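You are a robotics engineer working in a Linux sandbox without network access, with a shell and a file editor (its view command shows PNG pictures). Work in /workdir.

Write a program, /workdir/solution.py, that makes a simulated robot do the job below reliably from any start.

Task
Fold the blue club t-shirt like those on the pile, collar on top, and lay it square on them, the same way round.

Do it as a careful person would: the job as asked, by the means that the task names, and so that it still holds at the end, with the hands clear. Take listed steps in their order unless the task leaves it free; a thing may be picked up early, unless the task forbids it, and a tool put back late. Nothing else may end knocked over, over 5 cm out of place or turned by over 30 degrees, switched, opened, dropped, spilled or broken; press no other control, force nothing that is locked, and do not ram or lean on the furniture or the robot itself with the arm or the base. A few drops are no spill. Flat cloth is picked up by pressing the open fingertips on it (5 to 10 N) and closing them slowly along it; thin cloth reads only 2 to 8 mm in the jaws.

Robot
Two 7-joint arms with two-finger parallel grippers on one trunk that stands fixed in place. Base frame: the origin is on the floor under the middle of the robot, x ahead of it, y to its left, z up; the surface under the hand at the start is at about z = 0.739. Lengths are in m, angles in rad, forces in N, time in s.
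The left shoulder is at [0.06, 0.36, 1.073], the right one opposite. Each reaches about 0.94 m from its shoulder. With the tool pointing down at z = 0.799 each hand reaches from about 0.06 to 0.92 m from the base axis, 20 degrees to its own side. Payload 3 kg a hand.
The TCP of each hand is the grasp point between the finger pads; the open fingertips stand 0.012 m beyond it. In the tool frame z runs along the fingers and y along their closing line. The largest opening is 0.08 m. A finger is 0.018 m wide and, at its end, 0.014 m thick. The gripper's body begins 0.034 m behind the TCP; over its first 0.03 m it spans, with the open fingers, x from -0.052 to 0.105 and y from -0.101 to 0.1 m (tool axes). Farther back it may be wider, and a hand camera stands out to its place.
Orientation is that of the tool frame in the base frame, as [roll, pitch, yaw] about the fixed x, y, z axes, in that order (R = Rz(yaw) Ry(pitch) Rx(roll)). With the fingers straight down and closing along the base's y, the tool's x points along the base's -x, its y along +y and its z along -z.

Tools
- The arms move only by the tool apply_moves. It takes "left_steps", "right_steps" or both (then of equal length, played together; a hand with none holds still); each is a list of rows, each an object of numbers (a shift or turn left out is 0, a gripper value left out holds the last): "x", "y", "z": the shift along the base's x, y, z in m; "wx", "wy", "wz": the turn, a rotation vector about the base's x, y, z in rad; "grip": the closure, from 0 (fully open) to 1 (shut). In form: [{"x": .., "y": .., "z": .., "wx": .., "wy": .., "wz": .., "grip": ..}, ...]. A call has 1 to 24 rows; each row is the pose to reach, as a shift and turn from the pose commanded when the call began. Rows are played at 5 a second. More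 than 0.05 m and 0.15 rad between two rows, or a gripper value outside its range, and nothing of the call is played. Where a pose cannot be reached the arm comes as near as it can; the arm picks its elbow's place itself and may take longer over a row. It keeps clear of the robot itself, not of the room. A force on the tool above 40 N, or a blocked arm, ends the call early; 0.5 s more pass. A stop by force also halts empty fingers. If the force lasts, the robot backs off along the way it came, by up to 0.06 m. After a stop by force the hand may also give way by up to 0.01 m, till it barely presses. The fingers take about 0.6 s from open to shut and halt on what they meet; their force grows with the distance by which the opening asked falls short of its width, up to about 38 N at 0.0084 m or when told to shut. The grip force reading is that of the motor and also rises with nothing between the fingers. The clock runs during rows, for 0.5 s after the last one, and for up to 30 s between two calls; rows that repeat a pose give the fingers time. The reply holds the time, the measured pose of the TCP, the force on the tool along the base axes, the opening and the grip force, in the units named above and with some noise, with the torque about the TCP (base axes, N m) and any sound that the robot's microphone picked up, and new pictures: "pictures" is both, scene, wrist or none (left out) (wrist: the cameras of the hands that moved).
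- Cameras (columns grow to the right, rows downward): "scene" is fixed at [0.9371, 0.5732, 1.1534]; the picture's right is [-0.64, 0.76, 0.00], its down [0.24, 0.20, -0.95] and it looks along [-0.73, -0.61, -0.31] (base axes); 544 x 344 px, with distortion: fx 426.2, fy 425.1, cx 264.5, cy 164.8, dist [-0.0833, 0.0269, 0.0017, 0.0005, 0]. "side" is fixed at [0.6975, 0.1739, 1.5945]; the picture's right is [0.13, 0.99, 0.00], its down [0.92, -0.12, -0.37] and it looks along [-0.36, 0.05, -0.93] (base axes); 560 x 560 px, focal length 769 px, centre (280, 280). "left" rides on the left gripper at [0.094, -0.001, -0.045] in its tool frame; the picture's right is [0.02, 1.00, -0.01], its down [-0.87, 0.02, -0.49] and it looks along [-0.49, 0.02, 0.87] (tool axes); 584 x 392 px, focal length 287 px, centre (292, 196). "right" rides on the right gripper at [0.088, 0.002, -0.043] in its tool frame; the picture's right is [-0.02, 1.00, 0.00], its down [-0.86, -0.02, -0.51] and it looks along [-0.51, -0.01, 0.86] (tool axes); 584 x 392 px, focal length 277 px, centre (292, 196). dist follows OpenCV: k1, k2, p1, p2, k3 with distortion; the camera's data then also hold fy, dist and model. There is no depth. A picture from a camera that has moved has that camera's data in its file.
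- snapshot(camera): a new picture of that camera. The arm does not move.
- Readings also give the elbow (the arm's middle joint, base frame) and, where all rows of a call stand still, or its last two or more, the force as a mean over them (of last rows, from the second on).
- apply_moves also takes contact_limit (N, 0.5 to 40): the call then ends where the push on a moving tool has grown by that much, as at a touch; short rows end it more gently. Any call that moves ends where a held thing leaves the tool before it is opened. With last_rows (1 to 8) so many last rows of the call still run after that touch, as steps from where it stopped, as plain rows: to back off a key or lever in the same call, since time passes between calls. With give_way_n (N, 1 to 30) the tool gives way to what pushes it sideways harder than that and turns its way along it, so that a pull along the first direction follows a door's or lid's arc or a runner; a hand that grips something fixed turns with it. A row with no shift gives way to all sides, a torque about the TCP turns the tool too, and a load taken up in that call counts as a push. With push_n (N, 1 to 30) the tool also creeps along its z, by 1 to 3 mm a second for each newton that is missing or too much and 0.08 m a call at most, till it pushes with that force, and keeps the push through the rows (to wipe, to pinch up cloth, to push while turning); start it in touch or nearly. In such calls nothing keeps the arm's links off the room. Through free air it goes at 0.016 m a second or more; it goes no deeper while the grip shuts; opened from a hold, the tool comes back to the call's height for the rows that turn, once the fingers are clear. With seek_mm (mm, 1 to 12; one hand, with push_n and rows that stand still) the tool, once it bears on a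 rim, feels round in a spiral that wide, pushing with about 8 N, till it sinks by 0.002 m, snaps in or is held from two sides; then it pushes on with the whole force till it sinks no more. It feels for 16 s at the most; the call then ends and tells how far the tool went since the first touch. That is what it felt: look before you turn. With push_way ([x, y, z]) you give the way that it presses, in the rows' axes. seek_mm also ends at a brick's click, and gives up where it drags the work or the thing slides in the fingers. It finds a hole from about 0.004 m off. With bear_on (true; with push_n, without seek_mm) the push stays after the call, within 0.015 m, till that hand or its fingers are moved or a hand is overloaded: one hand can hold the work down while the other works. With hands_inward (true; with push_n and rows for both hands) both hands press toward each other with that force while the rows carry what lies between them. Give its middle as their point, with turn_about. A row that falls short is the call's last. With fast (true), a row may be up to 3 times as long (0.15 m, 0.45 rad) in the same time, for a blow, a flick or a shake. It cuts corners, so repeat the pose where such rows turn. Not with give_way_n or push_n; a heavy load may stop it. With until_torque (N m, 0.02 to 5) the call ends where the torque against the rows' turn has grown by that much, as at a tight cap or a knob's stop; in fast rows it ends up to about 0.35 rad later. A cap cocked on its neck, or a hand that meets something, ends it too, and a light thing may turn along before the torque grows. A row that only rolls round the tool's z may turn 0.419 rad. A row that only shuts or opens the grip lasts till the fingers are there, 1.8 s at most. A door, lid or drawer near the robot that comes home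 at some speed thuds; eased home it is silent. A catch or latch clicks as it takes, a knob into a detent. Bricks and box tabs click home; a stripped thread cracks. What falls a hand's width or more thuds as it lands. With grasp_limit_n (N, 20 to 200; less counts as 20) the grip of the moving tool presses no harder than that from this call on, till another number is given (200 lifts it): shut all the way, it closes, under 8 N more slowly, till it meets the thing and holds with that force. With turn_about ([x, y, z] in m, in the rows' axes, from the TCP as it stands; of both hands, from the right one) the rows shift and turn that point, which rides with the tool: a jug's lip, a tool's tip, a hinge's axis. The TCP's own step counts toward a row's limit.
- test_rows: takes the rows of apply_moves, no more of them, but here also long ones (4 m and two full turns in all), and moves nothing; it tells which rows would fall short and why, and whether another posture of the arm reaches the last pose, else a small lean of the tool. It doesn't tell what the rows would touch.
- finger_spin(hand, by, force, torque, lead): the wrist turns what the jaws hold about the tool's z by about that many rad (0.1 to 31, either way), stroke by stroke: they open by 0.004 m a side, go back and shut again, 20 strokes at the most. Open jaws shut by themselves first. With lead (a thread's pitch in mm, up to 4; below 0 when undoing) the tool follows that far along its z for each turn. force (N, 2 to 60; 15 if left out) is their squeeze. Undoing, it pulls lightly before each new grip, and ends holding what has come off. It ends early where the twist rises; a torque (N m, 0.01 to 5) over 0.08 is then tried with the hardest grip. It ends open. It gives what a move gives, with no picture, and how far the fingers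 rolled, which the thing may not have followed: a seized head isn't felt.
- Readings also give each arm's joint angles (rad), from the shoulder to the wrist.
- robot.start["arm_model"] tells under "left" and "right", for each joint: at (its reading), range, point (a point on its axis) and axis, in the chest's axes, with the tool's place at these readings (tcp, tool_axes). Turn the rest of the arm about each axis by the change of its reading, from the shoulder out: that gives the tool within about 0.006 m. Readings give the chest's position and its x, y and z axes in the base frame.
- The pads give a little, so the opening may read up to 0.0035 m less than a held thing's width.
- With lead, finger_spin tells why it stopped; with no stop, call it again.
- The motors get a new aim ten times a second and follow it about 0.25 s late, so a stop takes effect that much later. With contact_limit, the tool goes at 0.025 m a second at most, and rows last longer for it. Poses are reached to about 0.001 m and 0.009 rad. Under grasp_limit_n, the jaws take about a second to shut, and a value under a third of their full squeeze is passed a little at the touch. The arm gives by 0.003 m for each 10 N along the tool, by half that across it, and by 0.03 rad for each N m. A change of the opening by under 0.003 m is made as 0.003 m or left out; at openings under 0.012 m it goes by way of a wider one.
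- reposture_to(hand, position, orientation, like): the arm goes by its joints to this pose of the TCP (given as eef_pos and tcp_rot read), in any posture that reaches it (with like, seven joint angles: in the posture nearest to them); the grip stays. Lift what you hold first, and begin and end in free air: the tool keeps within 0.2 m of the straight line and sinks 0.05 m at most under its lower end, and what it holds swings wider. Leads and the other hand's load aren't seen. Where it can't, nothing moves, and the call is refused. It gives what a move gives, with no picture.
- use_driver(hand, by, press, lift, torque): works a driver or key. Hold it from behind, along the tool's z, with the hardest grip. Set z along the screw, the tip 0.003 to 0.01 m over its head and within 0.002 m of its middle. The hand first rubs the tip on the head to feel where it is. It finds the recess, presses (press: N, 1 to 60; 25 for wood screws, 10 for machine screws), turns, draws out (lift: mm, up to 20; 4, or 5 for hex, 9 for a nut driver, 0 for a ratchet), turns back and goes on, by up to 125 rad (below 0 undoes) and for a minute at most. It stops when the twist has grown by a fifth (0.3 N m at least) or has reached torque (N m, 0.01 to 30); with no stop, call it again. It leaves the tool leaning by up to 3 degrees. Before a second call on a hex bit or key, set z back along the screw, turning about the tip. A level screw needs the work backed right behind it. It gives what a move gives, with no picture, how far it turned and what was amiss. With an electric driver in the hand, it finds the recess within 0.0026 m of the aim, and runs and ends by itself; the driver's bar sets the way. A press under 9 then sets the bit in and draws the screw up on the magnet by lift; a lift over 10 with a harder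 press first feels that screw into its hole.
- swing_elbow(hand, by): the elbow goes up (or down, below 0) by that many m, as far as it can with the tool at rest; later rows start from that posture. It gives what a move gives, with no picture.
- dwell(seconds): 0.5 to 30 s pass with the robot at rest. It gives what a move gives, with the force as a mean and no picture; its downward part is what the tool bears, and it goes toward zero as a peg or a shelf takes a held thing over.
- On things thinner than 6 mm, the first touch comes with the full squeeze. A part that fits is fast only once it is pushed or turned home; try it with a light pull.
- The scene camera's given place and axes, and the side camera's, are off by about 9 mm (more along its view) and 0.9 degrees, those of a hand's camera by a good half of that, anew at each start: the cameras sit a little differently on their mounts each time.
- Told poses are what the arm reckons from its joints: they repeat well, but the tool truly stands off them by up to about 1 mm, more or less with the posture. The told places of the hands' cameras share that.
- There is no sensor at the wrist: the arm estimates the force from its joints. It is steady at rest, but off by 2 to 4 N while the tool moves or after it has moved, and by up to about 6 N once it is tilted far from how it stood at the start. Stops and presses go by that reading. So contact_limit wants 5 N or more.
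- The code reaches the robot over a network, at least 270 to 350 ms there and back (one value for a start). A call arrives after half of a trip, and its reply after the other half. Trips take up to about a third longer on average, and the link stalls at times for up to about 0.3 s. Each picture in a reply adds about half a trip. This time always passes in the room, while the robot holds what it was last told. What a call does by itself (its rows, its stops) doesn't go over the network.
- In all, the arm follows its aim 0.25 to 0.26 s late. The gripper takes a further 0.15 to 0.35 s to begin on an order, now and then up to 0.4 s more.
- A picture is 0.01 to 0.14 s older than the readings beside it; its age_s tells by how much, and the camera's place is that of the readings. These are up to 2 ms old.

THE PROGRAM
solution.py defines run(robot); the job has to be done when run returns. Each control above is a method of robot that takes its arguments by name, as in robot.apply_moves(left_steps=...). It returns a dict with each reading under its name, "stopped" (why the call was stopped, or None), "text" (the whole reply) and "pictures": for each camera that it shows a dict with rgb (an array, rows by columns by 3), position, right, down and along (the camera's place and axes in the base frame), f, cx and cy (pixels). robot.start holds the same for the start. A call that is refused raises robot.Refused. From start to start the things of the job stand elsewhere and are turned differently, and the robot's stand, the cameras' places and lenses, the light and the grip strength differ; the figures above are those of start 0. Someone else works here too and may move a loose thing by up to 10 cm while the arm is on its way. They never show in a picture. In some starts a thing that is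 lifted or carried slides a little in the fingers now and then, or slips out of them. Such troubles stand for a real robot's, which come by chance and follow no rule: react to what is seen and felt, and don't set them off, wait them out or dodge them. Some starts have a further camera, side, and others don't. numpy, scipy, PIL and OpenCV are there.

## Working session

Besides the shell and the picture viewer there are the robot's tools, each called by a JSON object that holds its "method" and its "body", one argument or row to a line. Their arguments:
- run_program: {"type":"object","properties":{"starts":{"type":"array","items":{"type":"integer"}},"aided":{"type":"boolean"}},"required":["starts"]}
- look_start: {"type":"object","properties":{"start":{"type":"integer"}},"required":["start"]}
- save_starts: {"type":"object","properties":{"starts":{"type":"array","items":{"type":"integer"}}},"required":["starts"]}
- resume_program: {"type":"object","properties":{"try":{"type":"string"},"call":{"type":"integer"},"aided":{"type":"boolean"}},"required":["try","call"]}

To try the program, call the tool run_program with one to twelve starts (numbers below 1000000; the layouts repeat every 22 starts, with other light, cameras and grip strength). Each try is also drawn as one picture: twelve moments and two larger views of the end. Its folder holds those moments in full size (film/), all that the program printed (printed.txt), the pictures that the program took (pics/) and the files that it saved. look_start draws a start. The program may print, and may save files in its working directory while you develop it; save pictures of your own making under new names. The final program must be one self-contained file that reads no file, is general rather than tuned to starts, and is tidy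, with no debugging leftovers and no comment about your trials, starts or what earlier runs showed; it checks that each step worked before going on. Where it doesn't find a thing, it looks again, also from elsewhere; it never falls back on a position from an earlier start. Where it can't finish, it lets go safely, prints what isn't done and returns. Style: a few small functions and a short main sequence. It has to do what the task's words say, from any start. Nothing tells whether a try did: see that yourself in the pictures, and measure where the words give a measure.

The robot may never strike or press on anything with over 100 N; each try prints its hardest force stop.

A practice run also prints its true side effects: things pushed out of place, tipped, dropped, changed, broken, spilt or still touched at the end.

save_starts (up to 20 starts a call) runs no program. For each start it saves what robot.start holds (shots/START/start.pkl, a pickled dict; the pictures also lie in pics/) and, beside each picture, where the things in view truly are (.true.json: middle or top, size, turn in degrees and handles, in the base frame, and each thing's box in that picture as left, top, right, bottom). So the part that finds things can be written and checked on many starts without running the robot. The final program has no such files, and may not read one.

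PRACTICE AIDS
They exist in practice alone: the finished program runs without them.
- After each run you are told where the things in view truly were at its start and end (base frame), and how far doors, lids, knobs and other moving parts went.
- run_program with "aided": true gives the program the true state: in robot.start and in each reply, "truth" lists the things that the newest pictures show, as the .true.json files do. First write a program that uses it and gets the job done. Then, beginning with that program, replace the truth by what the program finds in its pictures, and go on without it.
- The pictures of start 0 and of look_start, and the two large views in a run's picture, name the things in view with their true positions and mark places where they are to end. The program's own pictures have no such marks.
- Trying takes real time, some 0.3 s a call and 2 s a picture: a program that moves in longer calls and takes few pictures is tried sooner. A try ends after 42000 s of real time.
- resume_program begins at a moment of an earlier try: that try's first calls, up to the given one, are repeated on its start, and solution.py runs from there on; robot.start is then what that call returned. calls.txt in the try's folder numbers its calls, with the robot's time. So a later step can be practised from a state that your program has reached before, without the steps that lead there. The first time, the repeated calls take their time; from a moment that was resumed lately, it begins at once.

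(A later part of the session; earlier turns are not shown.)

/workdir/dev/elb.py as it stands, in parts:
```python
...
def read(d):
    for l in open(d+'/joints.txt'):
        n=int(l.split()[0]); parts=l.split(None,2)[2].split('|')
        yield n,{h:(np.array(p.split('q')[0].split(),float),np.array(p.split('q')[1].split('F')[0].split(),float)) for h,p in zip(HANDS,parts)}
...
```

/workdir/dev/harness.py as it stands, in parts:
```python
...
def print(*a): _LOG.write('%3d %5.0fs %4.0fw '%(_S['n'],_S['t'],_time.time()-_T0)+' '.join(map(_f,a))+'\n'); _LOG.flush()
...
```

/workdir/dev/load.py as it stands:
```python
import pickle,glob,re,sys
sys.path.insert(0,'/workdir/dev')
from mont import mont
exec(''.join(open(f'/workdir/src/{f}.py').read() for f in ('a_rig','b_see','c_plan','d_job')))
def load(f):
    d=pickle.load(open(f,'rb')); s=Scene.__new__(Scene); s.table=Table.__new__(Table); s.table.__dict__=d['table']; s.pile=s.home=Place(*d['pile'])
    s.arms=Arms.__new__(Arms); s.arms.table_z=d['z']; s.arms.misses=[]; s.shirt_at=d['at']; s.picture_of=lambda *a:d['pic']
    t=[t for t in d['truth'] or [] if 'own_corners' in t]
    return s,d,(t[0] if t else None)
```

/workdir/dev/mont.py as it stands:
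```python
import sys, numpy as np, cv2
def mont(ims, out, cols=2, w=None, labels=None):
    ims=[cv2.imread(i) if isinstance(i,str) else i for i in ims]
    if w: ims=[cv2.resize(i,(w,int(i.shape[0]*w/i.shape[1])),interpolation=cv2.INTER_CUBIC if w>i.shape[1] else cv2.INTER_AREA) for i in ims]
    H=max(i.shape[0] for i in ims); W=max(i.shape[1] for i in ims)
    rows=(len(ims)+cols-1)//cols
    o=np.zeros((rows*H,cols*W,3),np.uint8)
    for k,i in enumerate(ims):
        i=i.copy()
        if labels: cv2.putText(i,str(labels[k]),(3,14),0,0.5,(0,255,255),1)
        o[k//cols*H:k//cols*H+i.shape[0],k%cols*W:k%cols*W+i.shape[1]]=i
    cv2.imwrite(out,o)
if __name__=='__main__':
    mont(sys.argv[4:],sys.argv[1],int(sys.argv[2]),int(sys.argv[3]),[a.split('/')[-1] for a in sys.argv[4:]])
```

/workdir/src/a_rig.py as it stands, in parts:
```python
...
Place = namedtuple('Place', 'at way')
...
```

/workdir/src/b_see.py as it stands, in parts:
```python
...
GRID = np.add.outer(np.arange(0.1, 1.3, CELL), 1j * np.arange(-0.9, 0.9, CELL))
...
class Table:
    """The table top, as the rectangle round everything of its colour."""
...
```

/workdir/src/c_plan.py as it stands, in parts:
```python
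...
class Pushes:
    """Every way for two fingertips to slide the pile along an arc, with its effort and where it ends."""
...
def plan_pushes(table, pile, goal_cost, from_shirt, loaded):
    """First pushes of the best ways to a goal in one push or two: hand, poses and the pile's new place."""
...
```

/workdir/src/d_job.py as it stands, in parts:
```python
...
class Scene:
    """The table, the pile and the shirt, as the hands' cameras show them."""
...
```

```bash
cd /workdir && cat src/d_job.py
```

```text
# ---------------------------------------------------------------- looking

SURVEY = ((0.46, 0.28, 0.62, 0.0, 0.4), (0.56, 0.2, 0.38, 1.3, 0.1), (0.66, 0.25, 0.62, 3.0, 0.55))


class Scene:
    """The table, the pile and the shirt, as the hands' cameras show them."""

    def __init__(self, arms):
        self.arms = arms
        shots = [(hand, arms.robot.start['pictures'][hand]) for hand in HANDS]
        self.camera_tilt = {hand: np.arccos(arms.rotation(hand).inv().apply(picture['along'])[2])
                            for hand, picture in shots}
        arms.park()
        for x, y, height, yaw, pitch in SURVEY:
            arms.travel({hand: pose(hand, x + 1j * y * SIDE[hand], height, -yaw * SIDE[hand], pitch)
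                         for hand in HANDS}, 0.08)
            shots += [(hand, self.snapshot(hand)) for hand in HANDS]
        self.errors, table_z = calibrate(shots)
        wide = [corrected(picture, self.errors[hand]) for hand, picture in shots[2:4] + shots[6:]]
        self.map_table(wide, table_z)
        self.map_table(wide, self.touch_table())
        self.pile = self.home = self.find_pile([GRID[part].mean() for part in blobs(self.cloth, 0.01)], wide)
        loose = self.cloth & (outside(GRID, self.pile) > 0.06)
        self.shirt_at = GRID[loose].mean() if loose.any() else self.table.spots()[0]

    def snapshot(self, hand):
        return self.arms.robot.snapshot(camera=hand)['pictures'][hand]

    def map_table(self, pictures, table_z):
        self.arms.set_table(table_z)
        views = [top_view(picture, table_z) for picture in pictures]
        self.table = Table(views)
        self.cloth = np.any([self.table.cloth_in(view) for view in views], 0)

    def touch_table(self):
        """The table's height, felt at a bare place."""
        room, bare = Room(self.table), covers(distance_from(self.cloth), SPOTS)
        costs = {hand: room.grasp(hand, SPOTS) + room.near_idle(hand, SPOTS) + over(0.16 - bare, 0.02)
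                 + over(0.1 - self.table.from_edges(SPOTS), 0.02) + over(0.6 - abs(SPOTS - SHOULDER[hand]), 0.1)
                 for hand in HANDS}
        hand = min(HANDS, key=lambda h: costs[h].min())
        at = SPOTS[costs[hand].argmin()]
        above = pose(hand, at, CLEAR_HEIGHT, easy_yaw(hand, at))
        self.arms.park()
        self.arms.travel({hand: above}, 0.04)
        self.arms.move({hand: [above._replace(height=0.03)]}, 0.1)
        self.arms.press([hand], 20)
        return self.arms.position(hand)[2] - FINGERTIP

    def picture_of(self, at, height):
        """A picture from straight above a place, or as nearly so as an arm reaches."""
        hand = min(HANDS, key=lambda h: abs(at - SHOULDER[h]))
        out = at - SHOULDER[hand]
        radius = np.clip(abs(out) - 0.055, 0.36, 0.7)
        pitch = self.camera_tilt[hand] + np.arctan2(abs(out) - 0.055 - radius, height + 0.085)
        eye = pose(hand, SHOULDER[hand] + radius * unit(out), height, np.angle(-out), pitch)
        self.arms.park()
        self.arms.travel({hand: eye}, 0.08)
        return corrected(self.snapshot(hand), self.errors[hand])

    def find_pile(self, guesses, pictures=()):
        """The pile's place, from a picture taken right above it."""
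        def found(picture):
            return find_pile(picture, self.table, self.arms.table_z)

        hints = sorted(map(found, pictures), key=lambda hint: -hint[0])
        for at in [pile.at for _, pile in hints[:1] if pile] + guesses + self.table.spots():
            share, pile = found(self.picture_of(at, 0.4))
            if pile and abs(pile.at - at) > 0.1:
                share, pile = found(self.picture_of(pile.at, 0.4))
            if share > 0.55:
                return pile
        raise Trouble('the pile was not found')

    def follow_pile(self):
        """Look at the pile again. Where somebody else has put it is where it belongs now."""
        share, pile = find_pile(self.picture_of(self.pile.at, 0.4), self.table, self.arms.table_z)
        if share > 0.7:
            if abs(pile.at - self.pile.at) > 0.03:
                self.home = Place(self.home.at + pile.at - self.pile.at, self.home.way * pile.way / self.pile.way)
            self.pile = pile

    def stacked_neatly(self):
        return lies_square(self.picture_of(self.pile.at, 0.5), self.table, self.arms.table_z, self.pile)

    def find_shirt(self):
        """The shirt, or None if it is nowhere beside the pile."""
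        for at in [self.shirt_at] + self.table.spots():
            for last in (False, True):
                picture = self.picture_of(at, 0.58)
                view = top_view(picture, self.arms.table_z + 0.008)
                off_pile = np.minimum(outside(GRID, self.pile), outside(
                    parallax(picture, GRID, self.arms.table_z, self.arms.table_z + PILE_HEIGHT), self.pile))
                parts = blobs(morph(self.table.cloth_in(view) & (off_pile > 0.015), cv2.MORPH_OPEN, 0.01), 0.01)
                if not parts:
                    break
                at = self.shirt_at = GRID[parts[0]].mean()
                if last or not np.isnan(view[morph(parts[0], cv2.MORPH_DILATE, 0.08)]).any():
                    return Shirt(view, parts[0])
        return None

    def astray(self, pile):
        return over(abs(pile.at - self.home.at), 0.01) + over(abs(pile.way - self.home.way), 0.12)

    def room(self):
        return Room(self.table, self.pile)


# ---------------------------------------------------------------- handling

def push_pile(scene, goal_cost, shirt=None):
    """Slide the pile nearer to a goal with two fingertips; False if no push would help."""
    arms = scene.arms
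    from_shirt = distance_from(shirt.mask) if shirt else np.ones(GRID.shape)
    for hand, poses, after in plan_pushes(scene.table, scene.pile, goal_cost, from_shirt, not shirt):
        before, *pushing, behind = poses
        above = before._replace(height=CLEAR_HEIGHT)
        arms.park()
        if arms.can({hand: [above, before, *pushing]}):
            arms.travel({hand: above}, 0.08)
            arms.move({hand: [before._replace(height=0.075)]}, 0.15)
            arms.move({hand: [before]}, 0.05, contact_limit=10)
            try:
                arms.move({hand: pushing}, 0.1, contact_limit=20)
                arms.move({hand: [behind]}, 0.1)
            finally:
                scene.pile = scene.find_pile([after.at])
            return True
    return False


def make_room(scene, shirt):
    """Slide the pile aside if it stands where the shirt has to be spread, and give the shirt as then seen."""
    def cost(pile):
        aside = np.sign(scene.home.at.imag) * pile.at.imag
        return over(0.51 - aside, 0.06) + over(0.55 - pile.at.real, 0.08) + scene.astray(pile) / 1000

    for _ in range(3):
        if abs(scene.pile.at - 0.68) > 0.42 or not push_pile(scene, cost, shirt):
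            break
        shirt = scene.find_shirt() or shirt
    return shirt


def draw_out(scene, hand):
    """Let the shirt hang from one hand, lay it down lengthwise and tell where it was let go."""
    end, back = plan_trail(scene.room(), hand, scene.arms.pose[hand].at, 0.56)
    stations = [(scene.arms.pose[hand].at, 0.4), (end + 0.56 * back, 0.64), (end + 0.53 * back, 0.55), (end, 0.035)]
    scene.shirt_at = end + 0.26 * back
    poses = [pose(hand, at, height, easy_yaw(hand, at)) for at, height in stations]
    scene.arms.move({hand: poses[:2]}, 0.3, 3)
    scene.arms.move({hand: poses[2:]}, 0.28, 2)
    scene.arms.let_go([hand], 0)
    return [end]


def pick_corner(scene, shirt, let_go):
    """Take the shirt by a sharp corner, far from where it was last held; tell by which hand."""
    worth = sum(8 * abs(shirt.ring - at) for at in let_go if len(let_go) == 1) - shirt.angle
    costs = {hand: 0.3 * scene.room().grasp(hand, shirt.grips) + Room.near_idle(hand, shirt.grips) - worth
             + sum(3 * (abs(shirt.grips - at) < 0.02) for at in scene.arms.misses) for hand in HANDS}
    hand = min(HANDS, key=lambda h: costs[h].min() + 0.3 * abs(shirt.grips[costs[h].argmin()] - SHOULDER[h]))
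    at = shirt.grips[costs[hand].argmin()]
    scene.arms.park()
    scene.arms.pinch({hand: scene.arms.pinch_pose(hand, at, easy_yaw(hand, at), 0.0)}, 0.05)
    return hand


def pick_off_pile(scene):
    """Take a shirt that lies badly on the pile by a shoulder; tell by which hand."""
    hand = min(HANDS, key=lambda h: abs(abs(scene.pile.at - SHOULDER[h]) - 0.58))
    at = scene.pile.at + scene.pile.way * (0.06 + 0.055j) * 1j ** len(scene.arms.misses)
    low = scene.arms.pinch_pose(hand, at, easy_yaw(hand, at), 0.0)
    scene.arms.park()
    scene.arms.pinch({hand: low._replace(height=low.height + PILE_HEIGHT + 0.01)}, 0.04)
    return hand


def corner_pairs(scene, shirt, let_go, draws):
    """Pairs of corners to spread the shirt by, best first: the hem's, or others that open it further."""
    def cost(pair):
        grips = shirt.grips[list(pair)]
        armpit = 1 - covers(shirt.mask, np.linspace(*grips)).mean()
        return min(shirt.hem_misfit(pair), 6) + 4 * armpit + min(0.1 * scene.room().either_grasps(*grips), 2)

    def double_area(three):
        a, b, c = shirt.ring[list(three)]
        return abs(((b - a) * (c - a).conjugate()).imag)

    pairs = [pair for pair in shirt.pairs() if shirt.hem_misfit(pair) < (4 if shirt.area > 0.095 else 2)]
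    if len(let_go) < 2:
        enough = 0.5 if 0 < draws < 5 else 0.42
        pairs += sorted((pair for pair in shirt.pairs() if shirt.apart(pair) > enough), key=shirt.apart)[-1:]
    elif len(shirt.corners) > 2:
        three = max(itertools.combinations(shirt.corners, 3), key=double_area)
        pairs += [pair for pair in itertools.combinations(three, 2) if double_area(three) > 0.11
                  and abs(shirt.ring[list(pair), None] - let_go).min(1).max() > 0.13]
    return sorted(pairs, key=cost)


def side_fold_plans(scene):
    return {(hand, side): plan_side_folds(scene.room(), scene.home, hand, side) for hand in HANDS for side in (1, -1)}


def spread(scene, shirt, pair):
    """Hang the shirt by two corners and lay it flat; tell where it was let go, if it could be reached."""
    room, grips = scene.room(), shirt.grips[list(pair)]
    left, right = min((grips, grips[::-1]), key=lambda g: room.grasps(*g))
    hold, senses, strips = Hold(scene.arms, left, right, -0.12), (1, -1), None
    if shirt.hem_misfit(pair) < 4:
        as_it_lies = np.sign(((left - right) / (shirt.middle - hold.middle)).imag)
        senses, strips = (as_it_lies if shirt.face_up else -as_it_lies,), side_fold_plans(scene)
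    lay, span = hold.first_possible(plan_lays(room, hold.span, senses, strips)), hold.span
    if not lay:
        return []
    scene.arms.pinch(hold.pinches, 0.04)
    hold.go(hold.lifting(lay), 0.3, 3)
    hold.tauten(SHIRT_WIDTH - 0.026 if strips and shirt.area > 0.095 else 0.55)
    if hold.span > span + 0.04:
        lay = hold.first_possible(plan_lays(room, hold.span, (1, -1))) or lay
        hold.go(hold.lifting(lay), 0.3, 3)
    scene.shirt_at = lay.at + 0.17 * lay.back
    hold.lay_down(lay, 0.2)
    return [lay.at + side * lay.line * hold.span / 2 for side in (1, -1)]


def fold_sides(scene, shirt, hem):
    """Fold both sides of the spread shirt under; False if the hands cannot take it where it lies."""
    options = []
    for (hand, side), lays in side_fold_plans(scene).items():
        fold = 1j * side * SIDE_PINCH
        grips = shirt.logo.at + shirt.logo.way * (0.063 + fold), hem.at + hem.way * (0.028 + fold)
        options.append((scene.room().side_grasps(hand, *grips) + lays[0][0], grips[::SIDE[hand]], lays))
    for _, grips, lays in sorted(options, key=lambda option: option[0])[:2]:
        hold = Hold(scene.arms, *grips, 0.0)
        lay = hold.first_possible(lay for _, lay in lays)
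        if lay:
            scene.arms.pinch(hold.pinches, 0.034)
            hold.go(hold.lifting(lay), 0.22, 3)
            hold.tauten(LOGO_FROM_HEM + 0.043)
            scene.shirt_at = lay.at + 0.1 * lay.back
            hold.go(hold.laying(lay._replace(path=SIDES_OUT)), 0.15, 1)
            hold.lay_down(lay._replace(path=SIDES_BACK), 0.15)
            return True
    return False


def halve_onto_pile(scene, shirt):
    """Take the strip across its middle, so that it hangs doubled, and lay it on the pile."""
    grips = edge_grips(*shirt.strip(), scene.home)

    def awkward(pile):
        return lay_on_cost(scene.table, pile) + sum(Room(scene.table, pile).near_pile(at, 0.13) for at in grips)

    def cost(pile):
        return awkward(pile) + scene.astray(pile) / 300

    for enough in (3, 6, 9, 12):
        if awkward(scene.pile) > enough:
            push_pile(scene, cost, shirt)
    shirt = scene.find_shirt()
    strip = shirt and shirt.strip()
    lay = lay_on(scene.pile)
    for spare, pitch in itertools.product((0, 0.006, 0.014, 0.024), (-0.2, -0.33)) if strip else []:
        hold, tighter = (Hold(scene.arms, *edge_grips(*strip, scene.home, spare - less), pitch) for less in (0, 0.005))
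        if tighter.first_possible([lay]):
            scene.arms.pinch(hold.pinches, 0.05)
            hold.go(hold.lifting(lay), 0.2, 3)
            hold.lay_down(lay, 0.15)
            return True
    return False


def put_down(scene):
    """After a step that failed: lay down what a hand still holds, and tell where it was let go."""
    arms = scene.arms
    for hand in filter(arms.holds, HANDS):
        arms.move({other(hand): [arms.pose[other(hand)]] * 4}, 0.2, opening=0.05)
        try:
            arms.travel({other(hand): rest_pose(other(hand))})
            return draw_out(scene, hand)
        except Trouble:
            arms.park()
            return draw_out(scene, hand)
    return []


def unfold(scene, shirt, let_go, pairs):
    """Bring the shirt one step nearer to lying flat; tell where it was let go."""
    for pair in pairs:
        spread_at = spread(scene, shirt, pair)
        if spread_at:
            return spread_at
    return draw_out(scene, pick_corner(scene, shirt, let_go))


def fold_onto_pile(scene):
    """Look at the shirt and do what brings it on, until it has been laid on the pile."""
    let_go, one_handed, two_handed, troubles = [], 0, 0, 0
    for _ in range(45):
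        try:
            scene.follow_pile()
            shirt = scene.find_shirt()
            if not shirt:
                let_go = draw_out(scene, pick_off_pile(scene))
                continue
            if shirt.strip() and halve_onto_pile(scene, shirt):
                return
            shirt = make_room(scene, shirt)
            hem = shirt.open_hem()
            one_handed, two_handed = (one_handed + 1, 0) if len(let_go) == 1 else (0, two_handed + 1)
            if hem and fold_sides(scene, shirt, hem):
                let_go, two_handed = [], 0
            else:
                pairs = corner_pairs(scene, shirt, let_go, one_handed) if two_handed < 8 and troubles < 2 else []
                let_go = unfold(scene, shirt, let_go, pairs)
            troubles = 0
        except Trouble as trouble:
            let_go, troubles = put_down(scene) or let_go, troubles + 1
            if troubles > 6:
                raise
            print('Trying again:', trouble)
    raise Trouble('it would not lie flat')


def fold_neatly(scene):
    """Fold the shirt onto the pile, and once more if it does not lie square."""
    for _ in range(3):
        fold_onto_pile(scene)
        if scene.stacked_neatly():
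            return
    raise Trouble('it does not lie square')


def return_pile(scene):
    """Slide the pile back to where it stood."""
    for _ in range(12):
        try:
            if scene.astray(scene.pile) < 6 or not push_pile(scene, scene.astray):
                break
        except Trouble:
            scene.follow_pile()
    if scene.astray(scene.pile) > 16:
        raise Trouble('no push would take it there')


def run(robot):
    arms = Arms(robot)
    try:
        scene = Scene(arms)
        for step, undone in ((fold_neatly, 'The shirt is not neatly on the pile:'),
                             (return_pile, 'The pile is not back in its place:')):
            try:
                step(scene)
            except Trouble as trouble:
                print(undone, trouble)
        arms.park()
    except Trouble as trouble:
        print('The job is not done:', trouble)
```

```bash
cd /workdir && ls dev && cat dev/build.py dev/harness.py dev/x.sh dev/last.sh dev/rep.sh dev/sub.py; nproc; free -g | head -2; ls
```

```text
base0.py
base1.py
base2.py
base3.py
brief.sh
build.py
cal.py
e1.py
e10.py
e11.py
e12.py
e13.py
e14.py
e15.py
e16.py
e17.py
e18.py
e19.py
e2.py
e20.py
e3.py
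e4.py
e5.py
e6.py
e7.py
e8.py
e9.py
elb.py
ends.py
harness.py
last.sh
layouts.pkl
load.py
looks.py
mock.py
mont.py
mosaic.py
ortho.py
rep.sh
seq.py
show.sh
snaps.py
sub.py
t1.py
t2.py
t3.py
t4.py
t5.py
t6.py
t7.py
t8.py
t9.py
tab.py
x.sh
import sys,base64,zlib
src=''.join(open(f'/workdir/src/{f}.py').read() for f in ('a_rig','b_see','c_plan','d_job'))
a=sys.argv[1:]
if a[:1]!=['final']:
    src+=open('/workdir/dev/harness.py').read()
    if len(a)>=2:
        blob=base64.b64encode(zlib.compress(open(f'/workdir/runs/{a[0]}/state{int(a[1]):03d}.pkl','rb').read())).decode()
        src+=f"def main(robot): experiment(_resumed(robot,{blob!r},{int(a[1])}))\ndef experiment(scene): fold_neatly(scene); return_pile(scene)\n"
    if len(a) in (1,3): src+=open(a[-1]).read()
open('/workdir/solution.py','w').write(src); compile(src,'s','exec')


# ================= development harness
import time as _time, pickle as _pickle, traceback as _tb, base64 as _b64, zlib as _zlib
_LOG=open('log.txt','w'); _J=open('joints.txt','w'); _T0=_time.time(); _S=dict(n=0,t=0,k=0,truth=None,scene=None,pic=None)
def _f(x):
    if isinstance(x,(complex,np.complexfloating)): return '(%.3f,%.3f)'%(x.real,x.imag)
    if isinstance(x,(float,np.floating)): return '%.3f'%x
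    if isinstance(x,Place): return 'P[%s %.0f]'%(_f(x.at),np.degrees(np.angle(x.way)))
    if isinstance(x,Lay): return 'Lay[%s line %.0f back %.0f %s]'%(_f(x.at),np.degrees(np.angle(x.line/1j)),np.degrees(np.angle(x.back)),_f(x.path[0]))
    if isinstance(x,(list,tuple)): return '['+' '.join(map(_f,x))+']'
    if isinstance(x,dict): return '{'+' '.join(str(k)[0]+':'+_f(v) for k,v in x.items())+'}'
    return str(x)
def print(*a): _LOG.write('%3d %5.0fs %4.0fw '%(_S['n'],_S['t'],_time.time()-_T0)+' '.join(map(_f,a))+'\n'); _LOG.flush()
class _Robot:
    def __init__(s,r): s.r=r; s.start=r.start; s.Refused=r.Refused
    def __getattr__(s,name):
        def call(**kw):
            _S['n']+=1
            if _time.time()-_T0>WALL and name=='snapshot': raise RuntimeError('wall limit')
            try: r=getattr(s.r,name)(**kw)
            except s.r.Refused as e: print('REFUSED',name,str(e)[:200]); raise
            _S['t']=r.get('t',_S['t'])
            if r.get('truth'): _S['truth']=r['truth']
            if 'left_joint angles' in r and name!='snapshot':
                _J.write('%3d %5.1f '%(_S['n'],_S['t'])+' | '.join(' '.join('%6.3f'%v for v in r[h+'_eef_pos'])+' q '+' '.join('%5.2f'%v for v in r[h+'_joint angles'])+' F '+' '.join('%3.0f'%v for v in r[h+'_force'])+' w %4.1f'%(1000*r[h+'_width']) for h in HANDS)+'\n'); _J.flush()
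            if r.get('stopped'): print('   stopped:',r['stopped'][:150])
            for l in r['text'].split('\n'):
                if 'fall short' in l or 'out of reach' in l: print('   short:',name,l[:260])
            return r
        return call
def _wrap(owner,name,show):
    get=(lambda:globals()[name]) if owner is None else (lambda:getattr(owner,name))
    fn=get()
    def w(*a,**k):
        if owner is None: print('>',name)
        try: r=fn(*a,**k)
        except Trouble:
            if name=='pinch': show(None,*a)
            raise
        show(r,*a); return r
    if owner is None: globals()[name]=w
    else: setattr(owner,name,w)
def _state():
    s=_S['scene']
    if hasattr(s,'shirt_at'): _pickle.dump(dict(errors=s.errors,tilt=s.camera_tilt,table=s.table.__dict__,pile=tuple(s.pile),home=tuple(s.home),shirt_at=s.shirt_at,z=s.arms.table_z),open('state%03d.pkl'%_S['n'],'wb'))
def _pic(r,s,*a): _S['pic']=r; _S['scene']=s
def _save(tag,**k):
    s=_S['scene']; _pickle.dump(dict(pic=_S['pic'],truth=_S['truth'],z=s.arms.table_z,table=s.table.__dict__,pile=tuple(getattr(s,'pile',())),**k),open('look%03d_%s.pkl'%(_S['n'],tag),'wb')); _state()
def _shirt(r,s):
    if r is None: return print('NO SHIRT')
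    t=[t for t in _S['truth'] or [] if 'own_corners' in t]
    print('SHIRT',r.middle,'area',r.area,'up',r.face_up,'hem',min([r.hem_misfit(p) for p in r.pairs()]+[99.]),'long',max([r.apart(p) for p in r.pairs()]+[0.]),'open',r.open_hem(),'strip',r.strip(),t and t[0]['lies_open']); _save('shirt',at=r.middle,corners=r.ring[r.corners])
def _pile(r,s,*a):
    print('PILE',r,'true',[Place(complex(*t['centre'][:2]),np.exp(1j*np.radians(t['yaw']+90))) for t in _S['truth'] or [] if t['name'].startswith('fold')],'z',s.arms.table_z); s.pile=r; _save('pile',at=r.at)
def _hands(a): return {h:[a.reading[h+'_width']*1000,a.reading[h+'_grasp_force']] for h in HANDS}
def _side(a,tag):
    if SIDE_PICS: cv2.imwrite('side%03d_%s.png'%(_S['n'],tag),a.robot.snapshot(camera='scene')['pictures']['scene']['rgb'][...,::-1])
SIDE_PICS=False; WALL=6000
def _neat(r,s):
    v=top_view(_S['pic'],s.arms.table_z+0.057); _save('stack_pile',at=s.pile.at)
    cv2.imwrite('side%03d_stack.png'%_S['n'],s.arms.robot.snapshot(camera='scene')['pictures']['scene']['rgb'][...,::-1])
    for b in blobs(s.table.cloth_in(v),0.035)[:1]:
        g=(outline(b)-s.pile.at)/s.pile.way; print('STACK',r,g.real.min(),g.real.max(),g.imag.min(),g.imag.max(),'W',[np.ptp(g.imag[abs(g.real-x)<0.01]) for x in (-0.09,-0.03,0.03,0.085)],'fill',b.sum()*CELL**2/np.prod(cv2.minAreaRect(np.c_[g.real,g.imag].astype('f4'))[1]),[Place((l.at-s.pile.at)/s.pile.way,l.way/s.pile.way) for l in logos(v,b)],[t['top_z']-s.arms.table_z for t in _S['truth'] or [] if 'top_z' in t])
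_wrap(Scene,'stacked_neatly',_neat)
_wrap(Scene,'picture_of',_pic); _wrap(Scene,'find_shirt',_shirt); _wrap(Scene,'find_pile',_pile)
_wrap(Arms,'pinch',lambda r,a,p,*o:print('  pinch',p,_hands(a),[a.pose[h].height-0.015 for h in p]))
_wrap(Hold,'first_possible',lambda r,h,l:print('  lay',r,'span',h.span))
_wrap(Hold,'tauten',lambda r,h,l:(print('  taut',h.span,_hands(h.arms)),_side(h.arms,'hang')))
for _n in ('push_pile','draw_out','spread','fold_sides','halve_onto_pile','put_down','pick_off_pile','return_pile'): _wrap(None,_n,lambda r,*a:print('  =',r))
_rp=return_pile
def return_pile(s):
    _rp(s); print('astray',s.astray(s.pile)); s.stacked_neatly()
_run=run
def _resumed(robot,blob,n):
    d=_pickle.loads(_zlib.decompress(_b64.b64decode(blob))); _S['n']=n
    arms=Arms(robot); arms.set_table(d['z']); s=Scene.__new__(Scene); s.arms=arms; s.errors=d['errors']; s.camera_tilt=d.get('tilt',dict.fromkeys(HANDS,.52))
    s.table=Table.__new__(Table); s.table.__dict__=d['table']; s.pile=Place(*d['pile']); s.home=Place(*d['home']); s.shirt_at=d['shirt_at']; return s
def run(robot):
    try: main(_Robot(robot))
    except Exception: print(_tb.format_exc())
    print('END')
def main(robot): _run(robot)
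# usage: x.sh RUN CALL exp.py "VAR=..;VAR=.."
cd /workdir; (cat $3; echo "$4") > /tmp/exp.py; python3 dev/build.py $1 $2 /tmp/exp.py
cd /workdir; d=$(ls -d runs/* | tail -1); grep -vE "SHIRT|  lay |END" $d/log.txt | sed -E 's/^ *[0-9]+ +[0-9]+s +[0-9]+w//; s/pinch \{[^}]*\}/pinch/' | cut -c1-260 | head -${1:-9}
cd /workdir; date; python3 dev/seq.py runs/$1* | cut -c5-420; python3 dev/t8.py runs/$1* | cut -c10-; grep -H STACK runs/$1*/log.txt | sed -E 's/runs\/..._start//; s/\/log.txt:/ /; s/ +[0-9]+s +/ /' | cut -c1-150; grep -HE "stopped|REFUSED|Error|again|is not" runs/$1*/log.txt | grep -v "wall limit" | sed -E 's/runs\/..._start//; s/\/log.txt:/ /; s/ +[0-9]+s +[0-9]+w//' | cut -c1-130 | head -20
def sub(f,*pairs):
    s=open(f).read()
    for a,b in pairs:
        assert s.count(a)==1,(f,a,s.count(a))
        s=s.replace(a,b)
    open(f,'w').write(s)
2
               total        used        free      shared  buff/cache   available
Mem:               3           0           3           0           0           3
dev
pics
runs
shots
solution.py
src
start0
v
```

```bash
cd /workdir && ls runs 2>/dev/null | tail -30; ls -d */ ; cat dev/e17.py; cat dev/t8.py
```

```text
035_start28
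035_start3
036_start28
036_start3
037_start28
037_start3
038_start10
038_start11
038_start13
038_start14
038_start15
038_start17
038_start18
038_start19
038_start20
038_start21
038_start6
038_start9
039_start11
039_start19
039_start22
039_start24
039_start31
039_start32
039_start35
039_start37
039_start39
039_start40
039_start43
039_start6
dev/
pics/
runs/
shots/
src/
start0/
v/
INSET=0.045; OPEN=0.05; PITCH=-0.36; BACK=0.0; LIFT=0.2; DOWN=0.15; PATH=HALVING_PATH; DSPAN=0
def corners(tag,scene):
    r=scene.arms.robot.snapshot(camera='scene'); cv2.imwrite('side%03d_%s.png'%(_S['n'],tag),r['pictures']['scene']['rgb'][...,::-1])
    for t in r['truth']:
        if 'own_corners' in t: c=np.array(t['own_corners']); print(tag,'hem',np.linalg.norm(c[0]-c[1]),'sleeves',np.linalg.norm(c[2]-c[3]),'z',list(c[:,2]-scene.arms.table_z),t['neck'][2]-scene.arms.table_z)
def experiment(scene):
    shirt=scene.find_shirt(); strip,width=shirt.strip(); corners('strip',scene)
    hold=Hold(scene.arms,*edge_grips(strip,width+0.04-2*INSET,scene.home),PITCH)
    lay=lay_on(scene.pile); lay=hold.first_possible([lay._replace(at=lay.at-BACK*lay.back,path=PATH)])
    scene.arms.pinch(hold.pinches,OPEN); hold.span+=DSPAN
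    hold.go(hold.lifting(lay),LIFT,3); corners('hang',scene)
    hold.lay_down(lay,DOWN); scene.stacked_neatly(); corners('laid',scene)
exec(open('dev/load.py').read())
for dd in sys.argv[1:]:
    L=open(dd+'/log.txt').read().split('\n'); back=None; on=False
    for l in L:
        if '> fold_sides' in l: on=True
        m=re.search(r'back (-?\d+) ',l)
        if on and m: back=np.exp(1j*np.radians(int(m.group(1))))
        if on and 'SHIRT (' in l:
            on=False; s,d,t=load('%s/look%03d_shirt.pkl'%(dd,int(l.split()[0]))); sh=s.find_shirt()
            if not sh.logo: print(dd,'no logo'); continue
            ways = sh.logo.way * np.exp(1j * np.linspace(-0.2, 0.2, 81))
            way = ways[np.ptp((sh.ring / ways[:, None]).imag, axis=1).argmin()]
            r=(sh.ring-sh.logo.at)/way; sg=np.sign((back/way).imag); y=r.imag*sg
            o=' | '.join('%4.0f %4.0f'%(1e3*y[abs(r.real-x)<.015].min(),1e3*y[abs(r.real-x)<.015].max()) for x in (0.05,-0.143,-0.29))
            hc=sorted(((np.array([complex(*q[:2]) for q in t['own_corners'][:2]])-sh.logo.at)/way).imag*sg*1e3) if t else [0,0]
            print('%-14s'%dd[5:],l.split()[0].rjust(3),'back %4.0f'%np.degrees(np.angle(back)),o,'| hem %4.0f %4.0f'%tuple(hc),'ptp %.3f len %.3f %.3f fill %.2f'%(np.ptp(y),r.real.min(),r.real.max(),sh.area/np.ptp(y)/np.ptp(r.real)),bool(sh.strip()))
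```

```bash
cd /workdir && grep -nE "PILE|push_pile|return_pile|STACK|astray" runs/039_start32/log.txt | cut -c1-170 | tail -32; for s in 11 19 22 35 40; do echo == $s; grep -E "PILE|return_pile|astray" runs/039_start$s/log.txt | cut -c1-130; done
```

```text
1: 21    42s   31w PILE P[(0.654,-0.476) 33] true [P[(0.658,-0.474) 35] P[(0.671,-0.473) 32]] z 0.750
64:252   630s 4346w > push_pile
65:264   675s 4389w PILE P[(0.621,-0.209) 7] true [P[(0.625,-0.207) 9] P[(0.636,-0.213) 6]] z 0.750
71:283   724s 4793w STACK True -0.124 0.132 -0.118 0.108 W [0.180 0.196 0.215 0.224] fill 0.872 [P[(0.029,-0.006) -0]] [0.075]
72:283   724s 4793w > return_pile
73:283   724s 4793w > push_pile
74:295   767s 4999w PILE P[(0.704,-0.435) 32] true [P[(0.700,-0.436) 33] P[(0.713,-0.433) 29]] z 0.750
76:295   767s 4999w > push_pile
77:307   804s 5155w PILE P[(0.620,-0.315) 26] true [P[(0.618,-0.314) 26] P[(0.631,-0.306) 23]] z 0.750
79:307   804s 5155w > push_pile
80:318   838s 5289w PILE P[(0.697,-0.451) 30] true [P[(0.693,-0.452) 30] P[(0.706,-0.443) 26]] z 0.750
82:318   838s 5289w > push_pile
83:329   872s 5422w PILE P[(0.614,-0.344) 41] true [P[(0.612,-0.345) 41] P[(0.623,-0.338) 37]] z 0.750
85:329   872s 5422w > push_pile
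86:340   905s 5523w PILE P[(0.692,-0.451) 29] true [P[(0.689,-0.451) 29] P[(0.702,-0.442) 25]] z 0.750
88:340   905s 5523w > push_pile
89:351   941s 5665w PILE P[(0.612,-0.347) 40] true [P[(0.609,-0.348) 40] P[(0.621,-0.341) 36]] z 0.750
91:351   941s 5665w > push_pile
92:362   972s 5781w PILE P[(0.689,-0.457) 28] true [P[(0.685,-0.458) 29] P[(0.699,-0.447) 24]] z 0.750
94:362   972s 5781w > push_pile
95:373  1006s 5921w PILE P[(0.603,-0.353) 39] true [P[(0.601,-0.355) 39] P[(0.614,-0.349) 34]] z 0.750
97:373  1006s 5921w > push_pile
108:  File "solution.py", line 1338, in return_pile
109:    _rp(s); print('astray',s.astray(s.pile)); s.stacked_neatly()
114:  File "solution.py", line 1245, in return_pile
115:    if scene.astray(scene.pile) < 6 or not push_pile(scene, scene.astray):
120:  File "solution.py", line 1033, in push_pile
== 11
 21    42s   34w PILE P[(0.675,-0.296) 9] true [P[(0.676,-0.295) 10] P[(0.688,-0.298) 8]] z 0.742
 39    92s   75w PILE P[(0.682,-0.488) -3] true [P[(0.681,-0.487) -2] P[(0.699,-0.482) -2]] z 0.742
188   501s 2465w PILE P[(0.639,-0.222) 8] true [P[(0.639,-0.222) 9] P[(0.654,-0.221) 9]] z 0.742
208   556s 2946w > return_pile
219   586s 3059w PILE P[(0.647,-0.294) 7] true [P[(0.646,-0.293) 4] P[(0.663,-0.290) 5]] z 0.742
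230   614s 3146w PILE P[(0.672,-0.285) 11] true [P[(0.671,-0.285) 9] P[(0.683,-0.285) 8]] z 0.742
230   614s 3146w astray 1.413
== 19
 21    42s   33w PILE P[(0.732,-0.459) -12] true [P[(0.735,-0.458) -10] P[(0.745,-0.466) -13]] z 0.750
285   725s 4472w PILE P[(0.672,-0.227) 19] true [P[(0.675,-0.226) 20] P[(0.685,-0.227) 18]] z 0.750
296   752s 4494w PILE P[(0.619,-0.236) 12] true [P[(0.621,-0.235) 13] P[(0.632,-0.238) 10]] z 0.750
316   796s 4796w > return_pile
328   835s 4967w PILE P[(0.625,-0.464) -9] true [P[(0.627,-0.458) -8] P[(0.640,-0.463) -12]] z 0.750
339   868s 5070w PILE P[(0.724,-0.470) -7] true [P[(0.726,-0.463) -5] P[(0.739,-0.463) -8]] z 0.750
339   868s 5070w astray 2.548
== 22
 22    48s   34w PILE P[(0.759,-0.254) -3] true [P[(0.759,-0.252) -2] P[(0.770,-0.264) -4]] z 0.748
 40   103s   80w PILE P[(0.740,-0.490) -9] true [P[(0.738,-0.489) -8] P[(0.753,-0.492) -8]] z 0.748
191   544s 3033w PILE P[(0.688,-0.123) 6] true [P[(0.688,-0.122) 6] P[(0.702,-0.124) 7]] z 0.748
210   596s 3619w > return_pile
221   632s 3778w PILE P[(0.693,-0.255) -8] true [P[(0.690,-0.251) -7] P[(0.704,-0.257) -6]] z 0.748
232   660s 3862w PILE P[(0.751,-0.255) -3] true [P[(0.747,-0.251) -2] P[(0.759,-0.259) -3]] z 0.748
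232   660s 3862w astray 0.610
== 35
 21    42s   34w PILE P[(0.532,-0.450) -27] true [P[(0.533,-0.449) -26] P[(0.539,-0.456) -29]] z 0.741
181   500s 3347w PILE P[(0.611,-0.207) 4] true [P[(0.610,-0.206) 5] P[(0.624,-0.206) 3]] z 0.741
200   549s 3812w > return_pile
212   591s 4112w PILE P[(0.562,-0.458) -29] true [P[(0.557,-0.455) -26] P[(0.564,-0.461) -30]] z 0.741
223   618s 4191w PILE P[(0.529,-0.443) -29] true [P[(0.523,-0.440) -26] P[(0.531,-0.446) -29]] z 0.741
223   618s 4191w astray 0.599
== 40
 21    43s   32w PILE P[(0.506,-0.355) 11] true [P[(0.505,-0.353) 12] P[(0.519,-0.352) 10]] z 0.745
 38    89s   69w PILE P[(0.535,-0.501) 10] true [P[(0.533,-0.500) 11] P[(0.549,-0.491) 10]] z 0.745
218   598s 3722w PILE P[(0.602,-0.472) 11] true [P[(0.602,-0.471) 11] P[(0.608,-0.466) 11]] z 0.745
230   645s 3765w PILE P[(0.612,-0.222) 5] true [P[(0.612,-0.221) 5] P[(0.619,-0.216) 5]] z 0.745
249   692s 4108w > return_pile
260   727s 4257w PILE P[(0.631,-0.356) 3] true [P[(0.626,-0.350) 8] P[(0.634,-0.345) 8]] z 0.745
271   760s 4380w PILE P[(0.508,-0.360) 3] true [P[(0.505,-0.354) 9] P[(0.511,-0.349) 8]] z 0.745
271   760s 4380w astray 1.523
```

```bash
cd /workdir && cat dev/load.py; cat dev/e20.py | head -30; cat dev/t3.py
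```

```text
import pickle,glob,re,sys
sys.path.insert(0,'/workdir/dev')
from mont import mont
exec(''.join(open(f'/workdir/src/{f}.py').read() for f in ('a_rig','b_see','c_plan','d_job')))
def load(f):
    d=pickle.load(open(f,'rb')); s=Scene.__new__(Scene); s.table=Table.__new__(Table); s.table.__dict__=d['table']; s.pile=s.home=Place(*d['pile'])
    s.arms=Arms.__new__(Arms); s.arms.table_z=d['z']; s.arms.misses=[]; s.shirt_at=d['at']; s.picture_of=lambda *a:d['pic']
    t=[t for t in d['truth'] or [] if 'own_corners' in t]
    return s,d,(t[0] if t else None)
VARS=((0.5,0.017,0.02,0.012,0.1),(0.5,0.017,0.03,0.015,0.1),(0.35,0.016,0.02,0.012,0.1),(0.35,0.016,0.03,0.015,0.1),(0.5,0.017,0.02,0.008,0.05),(0.5,0.02,0.02,0.012,0.1))
def main(robot):
    arms=Arms(robot); scene=Scene(arms)
    for pitch,height,step,back,speed in VARS:
      for rep in range(2):
        p=scene.pile; dy=-1 if p.at.imag>-0.45 else 1
        h=1j*p.way*dy; at=p.at-h*(0.116); P=lambda s:pose('right',at+h*s,height,np.angle(-h),pitch)
        arms.park(); arms.travel({'right':P(-.03)._replace(height=.13)},0.08); o=[]
        arms.move({'right':[P(-.03)]},0.08); z0=arms.position('right')[2]
        try:
            arms.move({'right':[P(s-b) for s in np.arange(step,0.181,step) for b in (0,back)][:-1]},speed)
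        except Trouble as t: o.append(str(t)[:18])
        f=arms.reading['right_force']; o.append('(%.0f %.0f z%.1f)'%((complex(*f[:2])/h).real,f[2],1000*(arms.position('right')[2]-z0)))
        tip=complex(*arms.position('right')[:2])
        arms.play(right_steps=[dict(x=-h.real*s,y=-h.imag*s,z=s) for s in (0.01,0.02,0.03)])
        arms.pose['right']=arms.measured_pose('right')
        scene.pile=scene.find_pile([p.at+.16*h])
        print('PUSH',dy,pitch,height,step,back,speed,' '.join(o),'gap',((scene.pile.at-tip)/h).real)
exec(open('dev/load.py').read())
import time
from multiprocessing import Pool
r=0.004
def px(z): return (int((0.8-z.imag)/r),int((1.15-z.real)/r))
def rect(im,p,l,w,c):
    cv2.polylines(im,[np.array([px(p.at+p.way*(a*l/2+1j*b*w/2)) for a,b in ((1,1),(1.2,0),(1,-1),(-1,-1),(-1,1))])],True,c,1)
class S: pass
class Done(Exception): pass
def one(item):
    global push_pile,Hold
    k,(td,tp,zt)=item; rng=np.random.default_rng(); N=lambda s:s*complex(*rng.normal(size=2))
    T=Table.__new__(Table); T.__dict__=td; home=Place(*tp); sc=Scene.__new__(Scene); sc.table=T; sc.pile=sc.home=home; sc.arms=None
    im=np.zeros((250,400,3),'u1'); im[cv2.resize(((T.from_edges(GRID)>0)&(T.from_ends(GRID)>0))[25:525,50:850][::-1,::-1].astype('u1'),(400,250))>0]=(50,60,70)
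    cnt=[0,1.]
    def push_pile(scene,goal,shirt=None):
        fs=distance_from(shirt.mask) if shirt else np.ones(GRID.shape)
        for h,poses,after in plan_pushes(T,scene.pile,goal,fs,not shirt):
            scene.pile=Place(after.at+N(.006),after.way*np.exp(1j*N(.06).real)); cnt[0]+=1
            cnt[1]=min(cnt[1],covers(fs,after.at+after.way*patch((-.115,.115),(-.1,.1))).min(),covers(fs,poses[0].at+np.exp(1j*poses[0].yaw)*np.array([.05j,-.05j])).min()); return True
        return False
    s=S(); s.mask=abs(GRID-0.7+0.15j*np.sign(home.at.imag))<0.1
    sc.find_shirt=lambda:None; make_room(sc,s)
    pile=sc.pile; room=sc.room(); rect(im,home,.227,.2,(255,100,0)); rect(im,pile,.227,.2,(255,200,200)); strips=side_fold_plans(sc)
    l=plan_lays(room,0.55,(1,-1))[0]; hs=np.array([l.at+l.line*.275,l.at-l.line*.275])
    msg=['%2d r%d near %.2f'%(k,cnt[0],T.near/T.way.real)]
    for sn,col in ((1,(0,255,0)),(-1,(0,0,255))):
        lay=plan_lays(room,0.31,(sn,),strips)[0]; E=lay.path[0][0]+0.03; rect(im,Place(lay.at+lay.back*(E/2-.02),lay.back),E,.336,col)
        best=[]
        for (ch,side),l in strips.items():
            hp=lay.at+side*1j*lay.back*.095; g=room.side_grasps(ch,hp+lay.back*(E-.07),hp)
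            best.append((g+l[0][0],g,Place(l[0][1].at+l[0][1].back*.1+N(.01),l[0][1].line*SIDE[ch])))
        t,g,st=min(best,key=lambda x:x[0]); rect(im,st,.47,.205,(0,255,255) if sn>0 else (0,150,255))
        s.mask=outside(GRID,st,.48,.21)<0; s.strip=lambda:(st,0.205); sc.pile=pile; cnt[:]=[0,1.]; sc.find_shirt=lambda:None
        halve_onto_pile(sc,s); q=sc.pile; n,gap=cnt; grips=np.array(edge_grips(st,.205,home))
        rect(im,q,.227,.2,(255,0,255) if sn>0 else (160,0,160)); cnt[0]=0
        try: return_pile(sc)
        except Trouble: pass
        msg.append('| E%.2f pin %4.1f str %4.1f p%d lay %4.1f gap %.3f %.2f back %d %3.1f R%.2f ov%.2f'%(E,g,t-g,n,lay_on_cost(T,q),gap,outside(grips,q).min(),cnt[0],sc.astray(sc.pile),max(abs(g_-SHOULDER[h]) for g_,h in zip(grips,HANDS)),-T.from_edges(GRID[s.mask]).min()))
    return ' '.join(msg),im,k
R=Pool(8).map(one,list(pickle.load(open('dev/layouts.pkl','rb')).items()))
for m,_,_ in R: print(m)
mont([x[1] for x in R],'v/m.png',4,None,[x[2] for x in R])
```

```bash
cd /workdir && cat > dev/t10.py <<'E'
exec(open('dev/load.py').read())
for dd in sys.argv[1:]:
    L=open(dd+'/log.txt').read().split('\n'); on=False; prev=None
    for l in L:
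        if '> return_pile' in l: on=True
        if 'PILE P' in l:
            n=int(l.split()[0]); f='%s/state%03d.pkl'%(dd,n)
            try: d=pickle.load(open(f,'rb'))
            except: continue
            if on:
                T=Table.__new__(Table); T.__dict__=d['table']; sc=Scene.__new__(Scene); sc.home=Place(*d['home']); p=Place(*prev['pile']); q=Place(*d['pile'])
                h,poses,after=plan_pushes(T,p,sc.astray,np.ones(GRID.shape),True)[0]
                P=Pushes(T,p,np.ones(GRID.shape),True); k=np.argmin(abs(P.ends.at-after.at)+abs(P.ends.way-after.way)); hd=after.way*P.face[k]
                e=(q.at-after.at)/hd
                print(dd[9:],n,h,'len %.2f bend %4.1f slant %5.2f | err along %5.3f across %5.3f turn %3.0f | planned off home %.3f'%(P.length[k],P.bend[k],P.slant[k],e.real,e.imag,np.degrees(np.angle(q.way/after.way)),abs(after.at-sc.home.at)), 'slant*len %.3f'%(P.slant[k]*P.length[k]))
            prev=d
E
python3 dev/t10.py runs/039_start{32,11,19,22,35,40}
```

```text
start32 295 right len 0.27 bend  1.5 slant -0.24 | err along -0.006 across 0.071 turn   2 | planned off home 0.009 slant*len -0.065
start32 307 right len 0.15 bend -1.5 slant  0.24 | err along 0.001 across -0.012 turn   7 | planned off home 0.163 slant*len 0.036
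start32 318 right len 0.16 bend  0.5 slant -0.24 | err along -0.003 across 0.042 turn  -1 | planned off home 0.008 slant*len -0.040
start32 329 right len 0.14 bend  0.5 slant  0.16 | err along 0.001 across -0.007 turn   7 | planned off home 0.136 slant*len 0.022
start32 340 right len 0.14 bend -1.5 slant -0.24 | err along -0.002 across 0.035 turn  -0 | planned off home 0.010 slant*len -0.032
start32 351 right len 0.14 bend  0.5 slant  0.16 | err along -0.003 across -0.005 turn   7 | planned off home 0.138 slant*len 0.022
start32 362 right len 0.14 bend -1.5 slant -0.24 | err along -0.000 across 0.034 turn  -0 | planned off home 0.005 slant*len -0.032
start32 373 right len 0.14 bend  0.5 slant  0.16 | err along -0.001 across 0.000 turn   7 | planned off home 0.134 slant*len 0.022
start11 219 right len 0.07 bend  0.5 slant  0.24 | err along -0.001 across -0.022 turn  -3 | planned off home 0.009 slant*len 0.018
start11 230 right len 0.03 bend  0.5 slant -0.16 | err along -0.003 across 0.011 turn   3 | planned off home 0.002 slant*len -0.005
start19 328 right len 0.22 bend -1.5 slant -0.08 | err along 0.002 across 0.016 turn  -2 | planned off home 0.123 slant*len -0.018
start19 339 right len 0.10 bend -0.5 slant  0.24 | err along -0.003 across -0.012 turn   6 | planned off home 0.002 slant*len 0.025
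start22 221 right len 0.14 bend -1.0 slant  0.24 | err along 0.003 across -0.031 turn  -6 | planned off home 0.035 slant*len 0.032
start22 232 right len 0.06 bend  1.0 slant  0.08 | err along -0.002 across 0.001 turn   1 | planned off home 0.007 slant*len 0.005
start35 212 right len 0.26 bend -2.0 slant -0.16 | err along -0.004 across 0.041 turn  -3 | planned off home 0.010 slant*len -0.041
start35 223 right len 0.03 bend  0.5 slant  0.16 | err along 0.007 across -0.003 turn  -1 | planned off home 0.002 slant*len 0.005
start40 260 right len 0.14 bend  1.0 slant -0.24 | err along 0.006 across 0.030 turn -10 | planned off home 0.094 slant*len -0.032
start40 271 right len 0.12 bend  1.0 slant -0.08 | err along 0.003 across 0.001 turn  -6 | planned off home 0.007 slant*len -0.010
```

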